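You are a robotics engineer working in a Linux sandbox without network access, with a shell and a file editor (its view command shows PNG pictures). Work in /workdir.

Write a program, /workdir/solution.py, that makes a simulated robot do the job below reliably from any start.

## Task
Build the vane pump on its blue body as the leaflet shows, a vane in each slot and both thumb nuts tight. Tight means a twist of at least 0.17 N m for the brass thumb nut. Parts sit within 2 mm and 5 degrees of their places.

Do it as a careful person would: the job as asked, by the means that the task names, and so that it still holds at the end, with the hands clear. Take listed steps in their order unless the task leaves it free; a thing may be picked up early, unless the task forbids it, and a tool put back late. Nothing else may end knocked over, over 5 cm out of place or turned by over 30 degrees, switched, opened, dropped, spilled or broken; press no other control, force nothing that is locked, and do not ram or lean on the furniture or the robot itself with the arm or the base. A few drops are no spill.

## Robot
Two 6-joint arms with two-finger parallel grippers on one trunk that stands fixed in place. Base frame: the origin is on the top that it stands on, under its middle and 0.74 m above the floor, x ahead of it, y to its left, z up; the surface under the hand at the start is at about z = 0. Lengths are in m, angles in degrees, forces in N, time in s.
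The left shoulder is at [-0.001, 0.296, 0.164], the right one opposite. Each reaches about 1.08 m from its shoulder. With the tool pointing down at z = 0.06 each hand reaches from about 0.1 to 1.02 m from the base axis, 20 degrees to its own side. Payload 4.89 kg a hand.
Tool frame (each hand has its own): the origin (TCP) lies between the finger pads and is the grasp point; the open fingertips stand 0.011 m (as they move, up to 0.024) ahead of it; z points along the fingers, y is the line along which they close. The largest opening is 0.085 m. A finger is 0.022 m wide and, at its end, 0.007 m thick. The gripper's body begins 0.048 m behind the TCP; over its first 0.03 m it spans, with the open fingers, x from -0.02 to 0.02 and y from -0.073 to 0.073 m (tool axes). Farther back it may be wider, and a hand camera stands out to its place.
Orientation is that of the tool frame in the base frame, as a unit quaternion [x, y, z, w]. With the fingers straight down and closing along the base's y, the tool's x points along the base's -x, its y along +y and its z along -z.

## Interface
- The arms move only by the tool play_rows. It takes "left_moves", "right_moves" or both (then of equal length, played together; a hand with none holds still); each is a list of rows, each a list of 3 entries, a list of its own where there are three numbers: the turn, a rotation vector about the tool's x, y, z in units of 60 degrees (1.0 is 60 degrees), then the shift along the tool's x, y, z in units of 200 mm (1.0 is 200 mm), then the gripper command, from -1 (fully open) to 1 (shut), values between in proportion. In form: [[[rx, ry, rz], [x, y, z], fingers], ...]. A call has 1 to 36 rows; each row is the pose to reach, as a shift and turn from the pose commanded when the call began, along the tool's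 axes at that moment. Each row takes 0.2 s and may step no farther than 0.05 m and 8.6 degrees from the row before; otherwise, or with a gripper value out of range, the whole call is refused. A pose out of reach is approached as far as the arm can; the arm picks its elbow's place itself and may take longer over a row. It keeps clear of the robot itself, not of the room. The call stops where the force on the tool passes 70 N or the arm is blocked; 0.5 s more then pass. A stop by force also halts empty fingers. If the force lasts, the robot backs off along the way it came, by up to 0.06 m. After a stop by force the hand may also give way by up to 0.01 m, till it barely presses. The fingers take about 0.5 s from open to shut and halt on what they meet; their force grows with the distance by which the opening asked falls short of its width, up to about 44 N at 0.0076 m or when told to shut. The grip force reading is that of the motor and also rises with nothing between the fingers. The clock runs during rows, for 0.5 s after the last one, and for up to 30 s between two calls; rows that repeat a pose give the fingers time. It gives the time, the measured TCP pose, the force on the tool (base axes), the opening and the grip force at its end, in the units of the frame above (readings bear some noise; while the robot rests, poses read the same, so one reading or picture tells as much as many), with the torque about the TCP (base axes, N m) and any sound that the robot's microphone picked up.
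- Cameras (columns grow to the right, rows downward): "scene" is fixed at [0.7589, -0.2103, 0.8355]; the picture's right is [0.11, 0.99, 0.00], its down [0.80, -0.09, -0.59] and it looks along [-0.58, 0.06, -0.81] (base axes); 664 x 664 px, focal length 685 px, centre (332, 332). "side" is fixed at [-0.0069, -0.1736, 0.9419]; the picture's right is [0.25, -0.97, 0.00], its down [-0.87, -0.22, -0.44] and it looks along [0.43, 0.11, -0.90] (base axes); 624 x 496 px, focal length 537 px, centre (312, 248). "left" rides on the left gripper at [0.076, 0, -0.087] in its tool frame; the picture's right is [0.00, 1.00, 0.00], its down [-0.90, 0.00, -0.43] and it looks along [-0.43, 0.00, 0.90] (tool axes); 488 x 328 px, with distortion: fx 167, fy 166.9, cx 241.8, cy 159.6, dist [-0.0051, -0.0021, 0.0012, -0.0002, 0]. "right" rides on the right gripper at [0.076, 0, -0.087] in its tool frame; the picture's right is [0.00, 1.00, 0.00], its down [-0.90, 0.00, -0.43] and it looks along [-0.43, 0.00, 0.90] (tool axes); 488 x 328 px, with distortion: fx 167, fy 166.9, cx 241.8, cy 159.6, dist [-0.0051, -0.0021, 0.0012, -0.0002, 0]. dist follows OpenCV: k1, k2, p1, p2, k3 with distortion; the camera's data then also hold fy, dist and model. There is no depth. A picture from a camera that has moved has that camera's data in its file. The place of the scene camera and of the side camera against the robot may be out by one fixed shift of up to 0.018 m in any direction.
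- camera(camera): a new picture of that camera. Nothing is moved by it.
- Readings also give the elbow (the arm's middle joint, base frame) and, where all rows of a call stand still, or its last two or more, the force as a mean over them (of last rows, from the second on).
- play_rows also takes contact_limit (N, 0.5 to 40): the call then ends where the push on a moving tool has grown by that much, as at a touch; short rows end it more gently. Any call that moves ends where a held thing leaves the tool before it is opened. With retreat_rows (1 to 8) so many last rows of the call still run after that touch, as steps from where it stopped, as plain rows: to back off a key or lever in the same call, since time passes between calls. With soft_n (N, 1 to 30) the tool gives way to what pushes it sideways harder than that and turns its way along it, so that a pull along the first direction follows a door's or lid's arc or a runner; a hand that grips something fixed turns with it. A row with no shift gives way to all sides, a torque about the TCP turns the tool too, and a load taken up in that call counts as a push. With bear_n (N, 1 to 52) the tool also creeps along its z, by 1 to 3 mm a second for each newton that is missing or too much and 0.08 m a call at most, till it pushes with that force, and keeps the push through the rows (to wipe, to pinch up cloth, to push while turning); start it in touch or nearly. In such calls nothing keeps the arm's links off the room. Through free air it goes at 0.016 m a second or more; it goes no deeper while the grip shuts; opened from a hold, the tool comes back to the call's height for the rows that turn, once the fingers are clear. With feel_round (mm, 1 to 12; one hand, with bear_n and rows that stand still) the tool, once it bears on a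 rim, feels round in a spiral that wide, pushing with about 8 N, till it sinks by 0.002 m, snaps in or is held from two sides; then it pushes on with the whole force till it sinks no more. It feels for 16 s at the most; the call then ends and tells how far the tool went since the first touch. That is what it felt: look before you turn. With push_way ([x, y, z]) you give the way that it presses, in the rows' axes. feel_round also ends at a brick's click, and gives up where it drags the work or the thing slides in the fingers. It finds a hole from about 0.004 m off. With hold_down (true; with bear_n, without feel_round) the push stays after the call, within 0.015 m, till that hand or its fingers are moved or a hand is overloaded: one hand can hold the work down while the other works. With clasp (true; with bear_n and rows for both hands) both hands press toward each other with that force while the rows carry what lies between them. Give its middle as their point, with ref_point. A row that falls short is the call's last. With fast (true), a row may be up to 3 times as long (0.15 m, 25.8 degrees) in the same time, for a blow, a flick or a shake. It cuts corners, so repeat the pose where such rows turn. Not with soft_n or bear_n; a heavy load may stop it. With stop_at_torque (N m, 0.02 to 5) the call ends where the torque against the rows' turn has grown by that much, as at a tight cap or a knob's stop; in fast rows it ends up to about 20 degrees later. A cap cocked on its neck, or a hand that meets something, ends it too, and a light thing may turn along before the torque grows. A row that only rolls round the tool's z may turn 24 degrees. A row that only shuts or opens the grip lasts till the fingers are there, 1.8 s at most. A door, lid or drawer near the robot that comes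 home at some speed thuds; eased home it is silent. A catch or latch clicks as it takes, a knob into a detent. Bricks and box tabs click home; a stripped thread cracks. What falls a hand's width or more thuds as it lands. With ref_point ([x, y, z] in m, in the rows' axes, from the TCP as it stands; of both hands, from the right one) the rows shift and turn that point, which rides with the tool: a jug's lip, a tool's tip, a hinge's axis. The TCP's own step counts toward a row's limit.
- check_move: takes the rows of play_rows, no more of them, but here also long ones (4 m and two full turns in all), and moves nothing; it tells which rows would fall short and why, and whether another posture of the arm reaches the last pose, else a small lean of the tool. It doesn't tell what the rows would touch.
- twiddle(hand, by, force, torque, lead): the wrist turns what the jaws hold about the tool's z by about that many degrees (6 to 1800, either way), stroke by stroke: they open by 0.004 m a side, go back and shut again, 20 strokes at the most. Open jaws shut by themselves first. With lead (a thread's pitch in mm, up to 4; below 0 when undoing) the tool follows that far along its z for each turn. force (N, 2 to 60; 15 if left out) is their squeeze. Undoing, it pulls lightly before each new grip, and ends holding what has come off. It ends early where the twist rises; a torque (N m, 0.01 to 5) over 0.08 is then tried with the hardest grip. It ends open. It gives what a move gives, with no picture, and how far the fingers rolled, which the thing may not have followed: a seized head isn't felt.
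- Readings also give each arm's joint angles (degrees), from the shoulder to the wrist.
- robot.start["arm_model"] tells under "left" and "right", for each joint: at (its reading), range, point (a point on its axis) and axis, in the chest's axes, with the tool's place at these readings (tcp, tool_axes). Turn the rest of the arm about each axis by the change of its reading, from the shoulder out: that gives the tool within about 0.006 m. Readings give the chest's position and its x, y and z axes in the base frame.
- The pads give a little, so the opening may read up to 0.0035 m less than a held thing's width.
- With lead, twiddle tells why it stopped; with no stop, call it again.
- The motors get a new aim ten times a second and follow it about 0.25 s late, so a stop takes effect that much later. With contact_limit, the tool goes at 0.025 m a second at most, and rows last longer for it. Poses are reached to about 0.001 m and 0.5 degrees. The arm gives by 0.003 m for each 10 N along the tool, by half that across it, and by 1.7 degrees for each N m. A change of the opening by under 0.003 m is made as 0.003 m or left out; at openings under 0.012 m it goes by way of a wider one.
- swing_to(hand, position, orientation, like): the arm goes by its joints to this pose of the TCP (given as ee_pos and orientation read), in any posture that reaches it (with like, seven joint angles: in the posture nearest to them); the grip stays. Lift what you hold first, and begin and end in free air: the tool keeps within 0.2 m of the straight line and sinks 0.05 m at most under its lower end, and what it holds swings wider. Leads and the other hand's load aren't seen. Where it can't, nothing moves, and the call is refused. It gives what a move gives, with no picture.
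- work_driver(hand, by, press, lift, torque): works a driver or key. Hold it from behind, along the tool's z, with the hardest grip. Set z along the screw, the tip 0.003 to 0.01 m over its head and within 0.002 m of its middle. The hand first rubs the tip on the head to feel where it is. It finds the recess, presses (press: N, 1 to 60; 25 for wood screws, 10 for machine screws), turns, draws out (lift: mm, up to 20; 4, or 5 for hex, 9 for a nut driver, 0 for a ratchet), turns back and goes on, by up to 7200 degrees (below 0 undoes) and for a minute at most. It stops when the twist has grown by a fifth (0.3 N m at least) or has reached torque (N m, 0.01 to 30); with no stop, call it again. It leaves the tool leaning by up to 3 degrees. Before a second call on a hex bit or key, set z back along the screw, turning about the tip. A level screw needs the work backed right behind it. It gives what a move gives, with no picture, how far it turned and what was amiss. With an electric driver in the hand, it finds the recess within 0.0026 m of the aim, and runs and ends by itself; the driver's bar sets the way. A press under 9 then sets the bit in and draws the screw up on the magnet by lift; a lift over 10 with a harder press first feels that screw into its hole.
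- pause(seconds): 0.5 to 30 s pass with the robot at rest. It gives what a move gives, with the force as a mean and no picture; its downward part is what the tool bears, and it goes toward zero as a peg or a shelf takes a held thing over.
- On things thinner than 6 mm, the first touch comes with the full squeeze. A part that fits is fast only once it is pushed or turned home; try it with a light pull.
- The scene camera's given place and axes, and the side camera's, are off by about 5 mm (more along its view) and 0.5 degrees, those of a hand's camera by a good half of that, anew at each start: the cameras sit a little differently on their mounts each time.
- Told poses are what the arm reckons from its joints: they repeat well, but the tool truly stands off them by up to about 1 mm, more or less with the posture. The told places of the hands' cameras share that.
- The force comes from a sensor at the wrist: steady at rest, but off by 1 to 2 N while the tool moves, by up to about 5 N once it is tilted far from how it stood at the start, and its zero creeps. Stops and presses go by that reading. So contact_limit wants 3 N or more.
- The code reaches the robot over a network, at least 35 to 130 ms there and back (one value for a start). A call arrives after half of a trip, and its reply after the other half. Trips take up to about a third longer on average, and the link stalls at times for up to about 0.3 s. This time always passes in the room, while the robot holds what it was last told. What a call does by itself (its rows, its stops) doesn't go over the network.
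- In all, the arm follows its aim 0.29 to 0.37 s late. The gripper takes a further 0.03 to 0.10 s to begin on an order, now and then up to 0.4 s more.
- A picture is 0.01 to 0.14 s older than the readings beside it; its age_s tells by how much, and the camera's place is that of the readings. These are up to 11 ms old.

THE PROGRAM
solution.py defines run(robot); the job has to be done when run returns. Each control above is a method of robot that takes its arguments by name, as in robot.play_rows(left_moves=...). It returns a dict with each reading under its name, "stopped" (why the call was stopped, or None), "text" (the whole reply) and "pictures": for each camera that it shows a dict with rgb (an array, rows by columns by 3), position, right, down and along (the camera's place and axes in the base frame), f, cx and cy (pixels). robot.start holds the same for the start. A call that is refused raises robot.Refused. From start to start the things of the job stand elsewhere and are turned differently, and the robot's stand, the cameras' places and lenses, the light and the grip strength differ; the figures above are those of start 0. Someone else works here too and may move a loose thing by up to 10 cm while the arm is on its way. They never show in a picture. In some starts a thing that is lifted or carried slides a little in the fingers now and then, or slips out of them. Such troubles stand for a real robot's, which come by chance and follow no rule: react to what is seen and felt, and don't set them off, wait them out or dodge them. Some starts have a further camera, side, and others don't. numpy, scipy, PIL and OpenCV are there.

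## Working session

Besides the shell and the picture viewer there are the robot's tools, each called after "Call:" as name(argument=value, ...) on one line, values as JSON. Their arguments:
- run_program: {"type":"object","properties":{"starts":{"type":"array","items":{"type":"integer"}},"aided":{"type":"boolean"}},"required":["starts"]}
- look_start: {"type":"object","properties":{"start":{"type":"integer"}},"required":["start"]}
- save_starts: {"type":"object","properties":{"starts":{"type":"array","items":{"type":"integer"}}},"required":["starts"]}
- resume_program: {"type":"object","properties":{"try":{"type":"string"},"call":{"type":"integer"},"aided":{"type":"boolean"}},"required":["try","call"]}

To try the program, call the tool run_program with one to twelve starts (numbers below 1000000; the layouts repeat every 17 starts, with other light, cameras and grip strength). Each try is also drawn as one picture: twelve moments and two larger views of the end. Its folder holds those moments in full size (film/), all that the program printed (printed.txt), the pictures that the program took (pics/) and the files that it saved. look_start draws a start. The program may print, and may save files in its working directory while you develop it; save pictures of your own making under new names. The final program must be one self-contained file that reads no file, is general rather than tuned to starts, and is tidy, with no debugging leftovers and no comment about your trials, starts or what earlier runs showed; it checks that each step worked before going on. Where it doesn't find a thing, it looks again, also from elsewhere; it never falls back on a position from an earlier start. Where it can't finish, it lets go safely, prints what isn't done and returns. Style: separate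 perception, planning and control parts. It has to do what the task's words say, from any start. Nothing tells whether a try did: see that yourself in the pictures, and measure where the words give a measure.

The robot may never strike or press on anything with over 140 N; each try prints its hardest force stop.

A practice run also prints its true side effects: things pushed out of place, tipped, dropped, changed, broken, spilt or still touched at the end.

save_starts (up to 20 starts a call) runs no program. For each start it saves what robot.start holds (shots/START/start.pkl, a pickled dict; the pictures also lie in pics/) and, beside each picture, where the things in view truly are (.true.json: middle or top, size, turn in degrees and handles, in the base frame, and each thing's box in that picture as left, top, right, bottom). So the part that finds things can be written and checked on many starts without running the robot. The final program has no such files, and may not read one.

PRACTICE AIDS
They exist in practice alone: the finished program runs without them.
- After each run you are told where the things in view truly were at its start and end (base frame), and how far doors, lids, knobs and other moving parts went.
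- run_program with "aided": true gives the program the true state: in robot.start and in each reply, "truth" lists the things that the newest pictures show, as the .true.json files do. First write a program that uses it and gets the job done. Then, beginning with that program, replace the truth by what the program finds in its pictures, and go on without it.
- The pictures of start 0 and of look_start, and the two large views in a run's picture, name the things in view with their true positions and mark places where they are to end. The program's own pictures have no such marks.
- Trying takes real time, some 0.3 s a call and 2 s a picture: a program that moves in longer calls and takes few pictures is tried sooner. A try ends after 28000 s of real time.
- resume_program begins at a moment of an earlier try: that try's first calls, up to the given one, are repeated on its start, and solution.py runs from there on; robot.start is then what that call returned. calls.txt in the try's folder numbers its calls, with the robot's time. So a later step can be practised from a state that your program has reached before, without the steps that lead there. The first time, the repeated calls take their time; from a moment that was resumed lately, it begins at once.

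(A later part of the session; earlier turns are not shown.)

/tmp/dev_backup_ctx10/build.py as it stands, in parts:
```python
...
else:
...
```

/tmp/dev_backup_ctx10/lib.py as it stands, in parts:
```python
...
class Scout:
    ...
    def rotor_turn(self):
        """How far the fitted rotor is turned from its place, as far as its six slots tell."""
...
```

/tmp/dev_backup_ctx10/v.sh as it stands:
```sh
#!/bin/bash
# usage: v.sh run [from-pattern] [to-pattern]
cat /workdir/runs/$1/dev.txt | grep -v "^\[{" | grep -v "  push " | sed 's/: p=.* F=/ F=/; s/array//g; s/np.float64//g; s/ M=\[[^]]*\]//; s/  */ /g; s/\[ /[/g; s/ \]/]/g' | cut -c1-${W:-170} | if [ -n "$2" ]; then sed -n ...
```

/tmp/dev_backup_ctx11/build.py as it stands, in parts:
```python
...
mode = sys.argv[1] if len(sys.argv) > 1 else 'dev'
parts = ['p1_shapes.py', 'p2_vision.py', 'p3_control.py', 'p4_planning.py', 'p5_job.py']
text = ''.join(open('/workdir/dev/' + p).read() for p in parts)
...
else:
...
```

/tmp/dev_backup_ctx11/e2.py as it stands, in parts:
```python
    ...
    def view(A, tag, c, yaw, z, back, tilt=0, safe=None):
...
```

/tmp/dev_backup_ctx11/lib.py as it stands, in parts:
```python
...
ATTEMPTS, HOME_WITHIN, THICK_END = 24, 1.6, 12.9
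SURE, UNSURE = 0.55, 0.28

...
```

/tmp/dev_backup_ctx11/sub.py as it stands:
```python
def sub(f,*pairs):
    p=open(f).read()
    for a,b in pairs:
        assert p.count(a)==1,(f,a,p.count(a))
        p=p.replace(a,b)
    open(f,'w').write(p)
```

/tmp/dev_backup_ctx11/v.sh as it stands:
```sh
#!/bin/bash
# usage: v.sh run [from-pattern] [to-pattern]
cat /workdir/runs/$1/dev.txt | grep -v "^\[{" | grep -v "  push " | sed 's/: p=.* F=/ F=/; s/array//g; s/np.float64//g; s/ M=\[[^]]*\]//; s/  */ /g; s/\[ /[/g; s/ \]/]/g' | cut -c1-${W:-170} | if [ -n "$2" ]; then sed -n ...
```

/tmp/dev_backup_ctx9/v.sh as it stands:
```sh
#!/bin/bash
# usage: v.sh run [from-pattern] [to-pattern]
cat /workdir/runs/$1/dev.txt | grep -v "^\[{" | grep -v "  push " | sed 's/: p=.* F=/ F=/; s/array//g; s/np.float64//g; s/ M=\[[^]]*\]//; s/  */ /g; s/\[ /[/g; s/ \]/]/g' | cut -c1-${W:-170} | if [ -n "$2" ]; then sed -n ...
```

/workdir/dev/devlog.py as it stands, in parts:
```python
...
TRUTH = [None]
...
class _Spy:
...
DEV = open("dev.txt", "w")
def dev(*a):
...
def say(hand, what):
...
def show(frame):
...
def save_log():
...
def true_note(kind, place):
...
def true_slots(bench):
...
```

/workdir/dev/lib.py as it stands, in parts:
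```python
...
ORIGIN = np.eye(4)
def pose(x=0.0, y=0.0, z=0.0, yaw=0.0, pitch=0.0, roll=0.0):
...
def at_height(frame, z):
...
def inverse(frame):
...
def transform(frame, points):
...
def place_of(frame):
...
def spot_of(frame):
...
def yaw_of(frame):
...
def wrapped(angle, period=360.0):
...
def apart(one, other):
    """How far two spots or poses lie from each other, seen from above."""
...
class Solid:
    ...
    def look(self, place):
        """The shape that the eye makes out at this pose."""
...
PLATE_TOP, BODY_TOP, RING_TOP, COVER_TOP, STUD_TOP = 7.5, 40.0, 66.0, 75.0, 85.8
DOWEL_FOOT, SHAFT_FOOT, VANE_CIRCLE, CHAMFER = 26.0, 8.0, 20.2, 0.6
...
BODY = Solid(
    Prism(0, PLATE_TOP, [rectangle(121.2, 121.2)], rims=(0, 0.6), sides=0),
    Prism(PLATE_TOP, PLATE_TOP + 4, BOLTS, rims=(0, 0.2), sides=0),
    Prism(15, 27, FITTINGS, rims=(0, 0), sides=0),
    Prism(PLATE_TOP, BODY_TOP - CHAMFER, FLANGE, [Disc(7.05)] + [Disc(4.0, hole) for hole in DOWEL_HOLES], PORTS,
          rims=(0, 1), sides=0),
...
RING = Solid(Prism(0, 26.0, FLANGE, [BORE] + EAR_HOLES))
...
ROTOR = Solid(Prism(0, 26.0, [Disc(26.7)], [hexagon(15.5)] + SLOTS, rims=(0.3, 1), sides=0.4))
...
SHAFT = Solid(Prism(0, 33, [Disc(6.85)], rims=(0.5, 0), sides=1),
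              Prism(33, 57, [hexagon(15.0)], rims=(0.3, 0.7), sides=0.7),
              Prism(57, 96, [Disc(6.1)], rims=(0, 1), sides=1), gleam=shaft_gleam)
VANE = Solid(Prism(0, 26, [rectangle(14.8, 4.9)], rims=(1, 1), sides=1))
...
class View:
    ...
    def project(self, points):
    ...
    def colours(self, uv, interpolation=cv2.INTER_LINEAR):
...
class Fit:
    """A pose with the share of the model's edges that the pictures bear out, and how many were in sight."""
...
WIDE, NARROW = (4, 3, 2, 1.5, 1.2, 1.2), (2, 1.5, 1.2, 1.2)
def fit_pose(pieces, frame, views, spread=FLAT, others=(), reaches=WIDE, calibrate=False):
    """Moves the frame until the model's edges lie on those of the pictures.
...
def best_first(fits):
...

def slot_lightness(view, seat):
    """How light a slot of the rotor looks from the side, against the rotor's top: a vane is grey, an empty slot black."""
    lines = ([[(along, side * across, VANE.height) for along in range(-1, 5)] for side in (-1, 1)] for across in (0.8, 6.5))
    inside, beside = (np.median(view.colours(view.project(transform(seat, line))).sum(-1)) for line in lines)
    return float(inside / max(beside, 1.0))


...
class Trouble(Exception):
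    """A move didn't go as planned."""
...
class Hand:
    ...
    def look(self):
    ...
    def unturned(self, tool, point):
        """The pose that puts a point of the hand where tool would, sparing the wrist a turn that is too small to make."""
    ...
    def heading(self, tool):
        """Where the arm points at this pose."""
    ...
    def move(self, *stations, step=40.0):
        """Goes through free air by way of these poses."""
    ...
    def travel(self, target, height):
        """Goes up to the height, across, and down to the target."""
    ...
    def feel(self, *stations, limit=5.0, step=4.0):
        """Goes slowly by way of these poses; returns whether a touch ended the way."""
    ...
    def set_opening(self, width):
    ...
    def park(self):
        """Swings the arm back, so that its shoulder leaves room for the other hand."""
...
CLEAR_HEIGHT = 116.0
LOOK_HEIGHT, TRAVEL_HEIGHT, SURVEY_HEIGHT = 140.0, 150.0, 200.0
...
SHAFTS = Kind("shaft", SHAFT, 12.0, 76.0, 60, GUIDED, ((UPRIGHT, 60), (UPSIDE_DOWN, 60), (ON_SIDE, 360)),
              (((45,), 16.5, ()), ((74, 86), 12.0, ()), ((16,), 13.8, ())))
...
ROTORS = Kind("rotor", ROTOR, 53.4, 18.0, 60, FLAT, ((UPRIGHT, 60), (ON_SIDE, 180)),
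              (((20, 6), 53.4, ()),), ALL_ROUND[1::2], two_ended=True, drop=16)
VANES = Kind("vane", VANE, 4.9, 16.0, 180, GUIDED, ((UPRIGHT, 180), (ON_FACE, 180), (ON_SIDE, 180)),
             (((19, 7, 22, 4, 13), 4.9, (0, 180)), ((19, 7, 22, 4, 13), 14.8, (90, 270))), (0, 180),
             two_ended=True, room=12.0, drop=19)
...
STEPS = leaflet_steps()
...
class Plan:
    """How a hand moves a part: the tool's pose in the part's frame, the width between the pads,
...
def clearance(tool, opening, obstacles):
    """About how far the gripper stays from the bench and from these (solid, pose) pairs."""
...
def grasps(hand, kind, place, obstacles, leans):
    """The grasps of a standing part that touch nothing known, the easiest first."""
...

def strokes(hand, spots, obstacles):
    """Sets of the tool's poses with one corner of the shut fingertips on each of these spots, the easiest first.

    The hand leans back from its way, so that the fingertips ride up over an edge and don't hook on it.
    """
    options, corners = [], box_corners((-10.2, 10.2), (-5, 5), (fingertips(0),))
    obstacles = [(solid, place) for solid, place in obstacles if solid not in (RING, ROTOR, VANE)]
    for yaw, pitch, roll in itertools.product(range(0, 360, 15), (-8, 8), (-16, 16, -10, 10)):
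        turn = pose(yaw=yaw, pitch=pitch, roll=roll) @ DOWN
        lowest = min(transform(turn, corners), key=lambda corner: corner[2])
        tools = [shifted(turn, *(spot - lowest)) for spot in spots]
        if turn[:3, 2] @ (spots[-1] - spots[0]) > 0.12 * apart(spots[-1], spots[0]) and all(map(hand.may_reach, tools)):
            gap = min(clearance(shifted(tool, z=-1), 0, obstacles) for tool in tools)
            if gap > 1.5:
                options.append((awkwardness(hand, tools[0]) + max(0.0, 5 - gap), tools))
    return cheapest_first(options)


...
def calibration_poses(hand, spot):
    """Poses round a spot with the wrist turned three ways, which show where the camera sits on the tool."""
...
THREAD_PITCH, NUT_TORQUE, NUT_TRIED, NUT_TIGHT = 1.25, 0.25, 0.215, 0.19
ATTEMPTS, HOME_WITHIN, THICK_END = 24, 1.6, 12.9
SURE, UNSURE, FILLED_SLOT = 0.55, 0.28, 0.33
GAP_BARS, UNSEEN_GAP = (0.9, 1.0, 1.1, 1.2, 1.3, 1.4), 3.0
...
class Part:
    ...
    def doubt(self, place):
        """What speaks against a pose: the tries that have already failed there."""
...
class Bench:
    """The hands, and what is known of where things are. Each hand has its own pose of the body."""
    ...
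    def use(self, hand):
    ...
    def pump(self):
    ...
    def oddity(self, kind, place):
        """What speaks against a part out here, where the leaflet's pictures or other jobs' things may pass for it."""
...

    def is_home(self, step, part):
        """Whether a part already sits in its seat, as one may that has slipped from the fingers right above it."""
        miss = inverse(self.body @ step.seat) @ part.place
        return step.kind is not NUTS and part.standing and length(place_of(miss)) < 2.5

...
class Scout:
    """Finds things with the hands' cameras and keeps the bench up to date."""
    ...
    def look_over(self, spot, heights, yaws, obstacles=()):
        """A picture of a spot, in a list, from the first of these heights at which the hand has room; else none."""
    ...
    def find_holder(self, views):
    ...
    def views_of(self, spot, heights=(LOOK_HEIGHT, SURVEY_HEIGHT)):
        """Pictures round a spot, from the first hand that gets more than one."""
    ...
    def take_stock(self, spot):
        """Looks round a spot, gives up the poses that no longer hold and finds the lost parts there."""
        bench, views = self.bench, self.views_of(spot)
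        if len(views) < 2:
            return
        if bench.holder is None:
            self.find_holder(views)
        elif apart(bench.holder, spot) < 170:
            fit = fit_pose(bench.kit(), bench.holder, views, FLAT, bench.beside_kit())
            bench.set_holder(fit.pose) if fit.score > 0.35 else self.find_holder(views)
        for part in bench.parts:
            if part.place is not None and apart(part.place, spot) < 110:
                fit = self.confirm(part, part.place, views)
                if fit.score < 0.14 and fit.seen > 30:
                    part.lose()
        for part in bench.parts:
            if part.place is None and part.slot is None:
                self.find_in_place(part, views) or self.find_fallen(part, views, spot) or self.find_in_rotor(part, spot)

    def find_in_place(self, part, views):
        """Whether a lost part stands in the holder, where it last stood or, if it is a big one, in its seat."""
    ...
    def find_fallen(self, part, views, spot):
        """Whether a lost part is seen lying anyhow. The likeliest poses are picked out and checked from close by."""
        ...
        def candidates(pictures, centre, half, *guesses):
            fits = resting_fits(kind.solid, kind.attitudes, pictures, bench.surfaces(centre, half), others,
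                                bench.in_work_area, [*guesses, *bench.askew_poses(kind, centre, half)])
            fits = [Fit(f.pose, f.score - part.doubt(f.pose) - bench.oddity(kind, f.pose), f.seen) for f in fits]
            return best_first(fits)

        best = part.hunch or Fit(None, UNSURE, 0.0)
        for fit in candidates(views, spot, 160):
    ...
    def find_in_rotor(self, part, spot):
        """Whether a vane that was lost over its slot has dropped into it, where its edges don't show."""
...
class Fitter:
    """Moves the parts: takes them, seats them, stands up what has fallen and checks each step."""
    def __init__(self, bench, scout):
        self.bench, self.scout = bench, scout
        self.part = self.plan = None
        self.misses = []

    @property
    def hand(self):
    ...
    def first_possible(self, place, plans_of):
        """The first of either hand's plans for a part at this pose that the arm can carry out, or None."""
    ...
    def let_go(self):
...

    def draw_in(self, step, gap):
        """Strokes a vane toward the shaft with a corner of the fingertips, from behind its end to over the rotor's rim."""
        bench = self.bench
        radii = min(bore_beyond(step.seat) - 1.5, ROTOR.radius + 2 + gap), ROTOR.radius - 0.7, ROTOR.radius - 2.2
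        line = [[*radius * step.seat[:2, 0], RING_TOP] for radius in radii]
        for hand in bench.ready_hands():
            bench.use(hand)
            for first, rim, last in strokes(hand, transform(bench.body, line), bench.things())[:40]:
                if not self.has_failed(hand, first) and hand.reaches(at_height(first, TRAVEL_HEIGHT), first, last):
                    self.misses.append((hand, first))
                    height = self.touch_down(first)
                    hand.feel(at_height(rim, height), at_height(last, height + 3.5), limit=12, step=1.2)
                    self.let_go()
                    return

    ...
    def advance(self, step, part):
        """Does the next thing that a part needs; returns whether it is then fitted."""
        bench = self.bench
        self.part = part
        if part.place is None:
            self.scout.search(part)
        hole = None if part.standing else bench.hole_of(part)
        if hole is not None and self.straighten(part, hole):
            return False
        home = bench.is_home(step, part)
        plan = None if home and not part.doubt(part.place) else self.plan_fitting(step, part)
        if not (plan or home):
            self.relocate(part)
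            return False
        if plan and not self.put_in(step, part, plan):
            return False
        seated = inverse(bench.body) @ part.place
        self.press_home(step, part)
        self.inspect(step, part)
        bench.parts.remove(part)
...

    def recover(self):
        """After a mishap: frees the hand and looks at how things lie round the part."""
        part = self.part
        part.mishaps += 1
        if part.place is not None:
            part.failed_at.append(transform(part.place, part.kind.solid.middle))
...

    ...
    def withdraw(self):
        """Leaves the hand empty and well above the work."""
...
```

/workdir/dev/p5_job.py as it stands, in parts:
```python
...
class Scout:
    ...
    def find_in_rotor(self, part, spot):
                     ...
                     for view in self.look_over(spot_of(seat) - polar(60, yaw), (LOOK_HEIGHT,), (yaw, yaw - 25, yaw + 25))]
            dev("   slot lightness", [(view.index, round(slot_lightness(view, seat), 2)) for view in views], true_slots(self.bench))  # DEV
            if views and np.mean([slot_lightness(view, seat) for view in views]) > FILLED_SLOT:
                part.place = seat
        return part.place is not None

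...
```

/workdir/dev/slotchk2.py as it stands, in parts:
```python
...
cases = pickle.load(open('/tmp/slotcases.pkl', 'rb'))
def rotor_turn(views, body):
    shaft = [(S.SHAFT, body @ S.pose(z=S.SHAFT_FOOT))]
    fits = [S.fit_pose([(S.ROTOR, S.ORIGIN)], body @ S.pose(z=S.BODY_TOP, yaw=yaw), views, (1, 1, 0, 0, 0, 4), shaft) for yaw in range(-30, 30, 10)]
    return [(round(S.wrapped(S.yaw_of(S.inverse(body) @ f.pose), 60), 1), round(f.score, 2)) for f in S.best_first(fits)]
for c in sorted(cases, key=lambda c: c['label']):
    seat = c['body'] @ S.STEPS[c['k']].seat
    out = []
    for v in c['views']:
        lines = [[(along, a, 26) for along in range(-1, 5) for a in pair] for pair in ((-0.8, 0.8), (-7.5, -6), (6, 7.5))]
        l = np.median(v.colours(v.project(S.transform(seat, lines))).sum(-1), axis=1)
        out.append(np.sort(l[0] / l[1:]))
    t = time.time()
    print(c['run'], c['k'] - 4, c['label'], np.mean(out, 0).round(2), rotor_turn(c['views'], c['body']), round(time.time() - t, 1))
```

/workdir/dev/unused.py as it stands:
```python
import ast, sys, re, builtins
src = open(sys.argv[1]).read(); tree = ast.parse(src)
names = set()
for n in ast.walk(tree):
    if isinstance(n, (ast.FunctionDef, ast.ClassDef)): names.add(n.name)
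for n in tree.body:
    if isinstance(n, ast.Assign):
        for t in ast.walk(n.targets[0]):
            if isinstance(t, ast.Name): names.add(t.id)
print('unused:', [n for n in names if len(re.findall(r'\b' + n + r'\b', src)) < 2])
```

```bash
cd /workdir/dev; python - <<'EOF'
from sub import sub
s = open('p2_vision.py').read()
s = s[:s.index('def slot_lightness')] + '''def rotor_turn(views, body):
    """How far the rotor's slots are turned from their places; 0 where the pictures don't tell."""
    shaft = [(SHAFT, body @ pose(z=SHAFT_FOOT))]
    fit = best_first(fit_pose([(ROTOR, ORIGIN)], body @ pose(z=BODY_TOP, yaw=yaw), views, (1, 1, 0, 0, 0, 4), shaft)
                     for yaw in range(-30, 30, 10))[0]
    return wrapped(yaw_of(fit.pose) - yaw_of(body), 60) if fit.score > 0.45 else 0.0


def slot_is_filled(views, seat):
    """Whether a slot, seen from its sides, shows a vane's grey and not black, with the rotor's light top on either side."""
    lines = transform(seat, [[(along, across, VANE.height) for along in range(-1, 5) for across in pair]
                             for pair in ((-0.8, 0.8), (-7.5, -6), (6, 7.5))])
    light = np.array([np.median(view.colours(view.project(lines)).sum(-1), axis=1) for view in views])
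    shares = np.sort(light[:, :1] / np.maximum(light[:, 1:], 1.0)).mean(0)
    dev("   slot lightness", [(view.index, 0) for view in views], shares.round(2))  # DEV
    return shares.mean() > 0.33 and shares.max() < 0.67
'''
open('p2_vision.py', 'w').write(s)
sub('p4_planning.py',
('''def strokes(hand, spots, obstacles):''', '''def turnings(hand, shaft, turn, obstacles):
    """Plans that take the shaft by its top and turn it where it stands."""
    plans = (Plan(hand, SHAFTS, grasp, SHAFTS.width, shaft @ pose(yaw=turn))
             for grasp in grasps(hand, SHAFTS, shaft, obstacles, (0,)))
    return (plan for plan in plans if clearance(plan.goal @ plan.grasp, plan.opening, obstacles) > 1.5)


def strokes(hand, spots, obstacles):'''))
sub('p5_job.py',
('SURE, UNSURE, FILLED_SLOT = 0.55, 0.28, 0.33', 'SURE, UNSURE = 0.55, 0.28'),
('ATTEMPTS, HOME_WITHIN, THICK_END = 24, 1.6, 12.9', 'ATTEMPTS, HOME_WITHIN, TURNED_WITHIN, THICK_END = 24, 1.6, 2.0, 12.9'),
('''    def is_home(self, step, part):''', '''    def odds(self, part, place):
        """What speaks for or against a sighting, apart from its looks.

        A vane that was lost over the rotor tends to stay on it, where it shows badly. An empty slot may pass for a vane.
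        """
        middle, odds = transform(place, part.kind.solid.middle), -part.doubt(place) - self.oddity(part.kind, place)
        if part.kind is self.step.kind is VANES:
            odds += 0.15 * (middle[2] > RING_TOP and all(apart(near, self.body) < 40 for near in [middle] + part.trail[:1]))
            odds -= middle[2] < RING_TOP - 10 and apart(middle, self.body) < ROTOR.radius + 1
        return odds

    def is_home(self, step, part):'''),
('''self.find_in_place(part, views) or self.find_fallen(part, views, spot) or self.find_in_rotor(part, spot)''',
 '''self.find_in_place(part, views) or self.find_in_rotor(part, spot) or self.find_fallen(part, views, spot)'''),
('''            fits = [Fit(f.pose, f.score - part.doubt(f.pose) - bench.oddity(kind, f.pose), f.seen) for f in fits]
''', '''            fits = best_first(Fit(fit.pose, fit.score + bench.odds(part, fit.pose), fit.seen) for fit in fits)
'''),
('''            return best_first(fits)

        best = part.hunch''', '''            return fits

        best = part.hunch'''),
('''            dev("   slot lightness", [(view.index, round(slot_lightness(view, seat), 2)) for view in views], true_slots(self.bench))  # DEV
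            if views and np.mean([slot_lightness(view, seat) for view in views]) > FILLED_SLOT:
''', '''            if views and slot_is_filled(views, seat):
'''),
('''        self.part = self.plan = None
        self.misses = []
''', '''        self.part = self.plan = None
        self.misses = []
        self.rotor_in_doubt = False
'''),
('''    def draw_in(self, step, gap):''', '''    def align_rotor(self):
        """Turns the rotor by its shaft till the slots are seen at their places."""
        bench = self.bench
        shaft, rotor = (next(step for step in STEPS if step.kind is kind) for kind in (SHAFTS, ROTORS))
        for _ in range(4):
            views = self.scout.views_of(spot_of(bench.body))
            turn = rotor_turn(views, bench.body) if views else 0.0
            bench.fitted[rotor] = rotor.seat @ pose(yaw=turn)
            dev("  ROTOR TURN", round(turn, 1), true_note(ROTORS, bench.body @ rotor.seat))  # DEV
            things = [(solid, place) for solid, place in bench.things() if solid is not SHAFT]
            plan = abs(turn) > TURNED_WITHIN and self.first_possible(bench.body @ shaft.seat, lambda hand: turnings(
                hand, bench.bodies[hand] @ shaft.seat, -turn, things))
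            if not plan:
                break
            hand, tool = plan.hand, bench.body @ shaft.seat @ plan.grasp
            hand.set_opening(plan.opening)
            hand.travel(at_height(tool, LOOK_HEIGHT + 4), TRAVEL_HEIGHT)
            if hand.feel(tool, limit=5):
                raise Trouble("the fingers met something beside the shaft")
            hand.set_opening(0)
            hand.feel(plan.goal @ plan.grasp, limit=10)
            say(hand, "turned shaft")  # DEV
            hand.set_opening(plan.opening)
            self.let_go()
        self.rotor_in_doubt = False

    def draw_in(self, step, gap):'''),
('''        home = bench.is_home(step, part)
        plan =''', '''        home = bench.is_home(step, part)
        if step.kind is VANES and self.rotor_in_doubt and part.standing and not home:
            self.align_rotor()
        plan ='''),
('''        part = self.part
        part.mishaps += 1
''', '''        part, self.rotor_in_doubt = self.part, True
        part.mishaps += 1
'''))
EOF
cat > e19.py <<'EOF'


ATTEMPTS = 9
_real_insert, _dropped = Fitter.insert, set()
def _insert(self, step, plan):
    hand = self.hand
    if step in _dropped or step.name not in DROPS:
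        return _real_insert(self, step, plan)
    _dropped.add(step)
    h, off = DROPS[step.name]
    tool = lambda z: hand.unturned(at_height(plan.goal @ pose(y=off), z) @ plan.grasp, place_of(inverse(plan.grasp)))
    above = tool(CLEAR_HEIGHT - 5)
    hand.move(at_height(above, hand.aim[2, 3]), above)
    hand.feel(tool(step.entry + max(h, 7)), limit=6)
    hand.feel(tool(step.entry + h), limit=6, step=3)
    hand.set_opening(plan.opening)
    dev("DROPPED", step.name, h)
    raise Trouble(f"let go at {h}")
Fitter.insert = _insert


def run(robot):
    if "arm_model" not in robot.start:
        robot.start["arm_model"] = {"left": {"point": [[0.06, 0.42, 0]]}, "right": {"point": [[0.06, -0.42, 0]]}}
    robot = _Spy(robot)
    bench = Bench(robot)
    scout = Scout(bench)
    fitter = Fitter(bench, scout)
    try:
        for hand in bench.hands:
            if abs(hand.heading(hand.aim)) > 120 or hand.aim[0, 3] < -100: hand.parked = True
        shaft = next(t for t in TRUTH[0] or [] if t["name"] == "hex drive shaft") if False else None
        for step in STEPS[:5]:
            lost = next(p for p in bench.parts if p.kind is step.kind)
            bench.parts.remove(lost)
        for hand in bench.hands: hand.park()
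        for step in STEPS[:4]: bench.fitted[step] = step.seat
        for hand in bench.hands:
            bench.use(hand)
            views = []
            for tool in calibration_poses(hand, BODY_AT[:2, 3]):
                hand.move(tool) if views else hand.travel(tool, TRAVEL_HEIGHT)
                views.append(hand.look())
            if len(views) < 4: continue
            pieces = [p for p in bench.pump() if p[0] in (BODY, RING)]
            fit = fit_pose(pieces, BODY_AT, views, reaches=(5, 4, 3) + WIDE, calibrate=True)
            hand.mount.calibrated = True
            fit = fit_pose(pieces, fit.pose, views, reaches=NARROW, calibrate=True)
            dev("calibrated", hand.side, len(views), show(fit.pose), round(fit.score, 2))
            bench.bodies[hand] = fit.pose
        scout.find_holder(scout.look_over(np.array(HOLDER_AT), (SURVEY_HEIGHT,), (-90, 90)))
        bench.parts = [p for p in bench.parts if p.kind is VANES]
        lost.trail = [spot_of(BODY_AT)]
        bench.parts.append(lost)
        fitter.rotor_in_doubt = True
        for step in STEPS[4:LAST]:
            fitter.fit(step)
        scout.views_of(spot_of(bench.body))
        print("fitted")
    except (Hopeless, Trouble) as reason:
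        print("Stopped", reason)
    except Exception:
        print(traceback.format_exc())
    finally:
        save_log()
        fitter.withdraw()
DROPS, LAST, BODY_AT, HOLDER_AT = {"vane 1": (15, 0), "vane 2": (3, 2.5), "vane 3": (8, -3)}, 9, pose(290, 55, 0, -90), (298., -126.)
EOF
python build.py dev e19.py; awk 'length>124' lib.py; for p in "7 802.8" "13 935.5" "5 946.3"; do set -- $p; grep " $2 s" ../runs/063_start$1/calls.txt; done
```

```text
dev 2482 lines
461 802.8 s play_rows
494 935.5 s play_rows
504 946.3 s play_rows
```

Call:
resume_program(try="063_start7", call=461, aided=true)

```text
start 7: the program ran to its end; ended at 2057 s after 613 calls; force stops 0; side effects: none; picture: runs/064_start7/film.png
truly, at the start (base frame, m): pump dowel middle [0.353, -0.096, 0.029], turned 159.0 degrees; pump dowel middle [0.318, -0.185, 0.029], turned 159.0 degrees; hex drive shaft middle [0.335, -0.141, 0.053], turned -111.0 degrees; slotted rotor middle [0.187, 0.261, 0.013], turned -30.0 degrees; carbon vane middle [0.273, -0.064, 0.018], turned -111.0 degrees; carbon vane middle [0.255, -0.109, 0.018], turned -111.0 degrees; carbon vane middle [0.238, -0.154, 0.018], turned -111.0 degrees; carbon vane middle [0.308, -0.078, 0.018], turned -111.0 degrees; carbon vane middle [0.291, -0.123, 0.018], turned -111.0 degrees; carbon vane middle [0.273, -0.168, 0.018], turned -111.0 degrees; black cam ring middle [0.148, 0.051, 0.013], turned -179.0 degrees; pump cover middle [0.355, 0.273, 0.013], turned -94.0 degrees; brass thumb nut middle [0.382, 0.126, 0.011], turned -14.0 degrees; brass thumb nut middle [0.465, -0.028, 0.011], turned -91.0 degrees; vane pump leaflet middle [0.609, 0.064, 0.133], turned -89.0 degrees; bright steel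 gear middle [0.35, -0.34, 0.006], turned -91.0 degrees
truly, at the end (base frame, m): pump dowel middle [0.333, 0.07, 0.05], turned 180.0 degrees; pump dowel middle [0.253, 0.029, 0.05], turned -180.0 degrees; hex drive shaft middle [0.29, 0.055, 0.056], turned -86.0 degrees; slotted rotor middle [0.29, 0.055, 0.053], turned -90.0 degrees; carbon vane middle [0.308, 0.065, 0.053], turned 30.0 degrees; carbon vane middle [0.29, 0.076, 0.053], turned -90.0 degrees; carbon vane middle [0.237, -0.154, 0.018], turned -111.0 degrees; carbon vane middle [0.29, 0.034, 0.053], turned -92.0 degrees; carbon vane middle [0.308, 0.045, 0.053], turned 150.0 degrees; carbon vane middle [0.32, 0.215, 0.003], turned 150.0 degrees; black cam ring middle [0.293, 0.055, 0.053], turned -90.0 degrees; pump cover middle [0.355, 0.273, 0.013], turned -94.0 degrees; brass thumb nut middle [0.382, 0.126, 0.011], turned -14.0 degrees; brass thumb nut middle [0.465, -0.028, 0.011], turned -91.0 degrees; vane holder middle [0.298, -0.126, 0.007], turned -111.0 degrees; vane pump leaflet middle [0.609, 0.064, 0.133], turned -89.0 degrees
vane 1: let go at 15.
vane 2: let go at 3.
vane 3: let go at 8.
solution.py:2055: UserWarning: Gimbal lock detected. Setting third angle to zero since it is not possible to uniquely determine all angles.
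  plan = self.first_possible(part.place, lambda hand: relocations(
fitted
```

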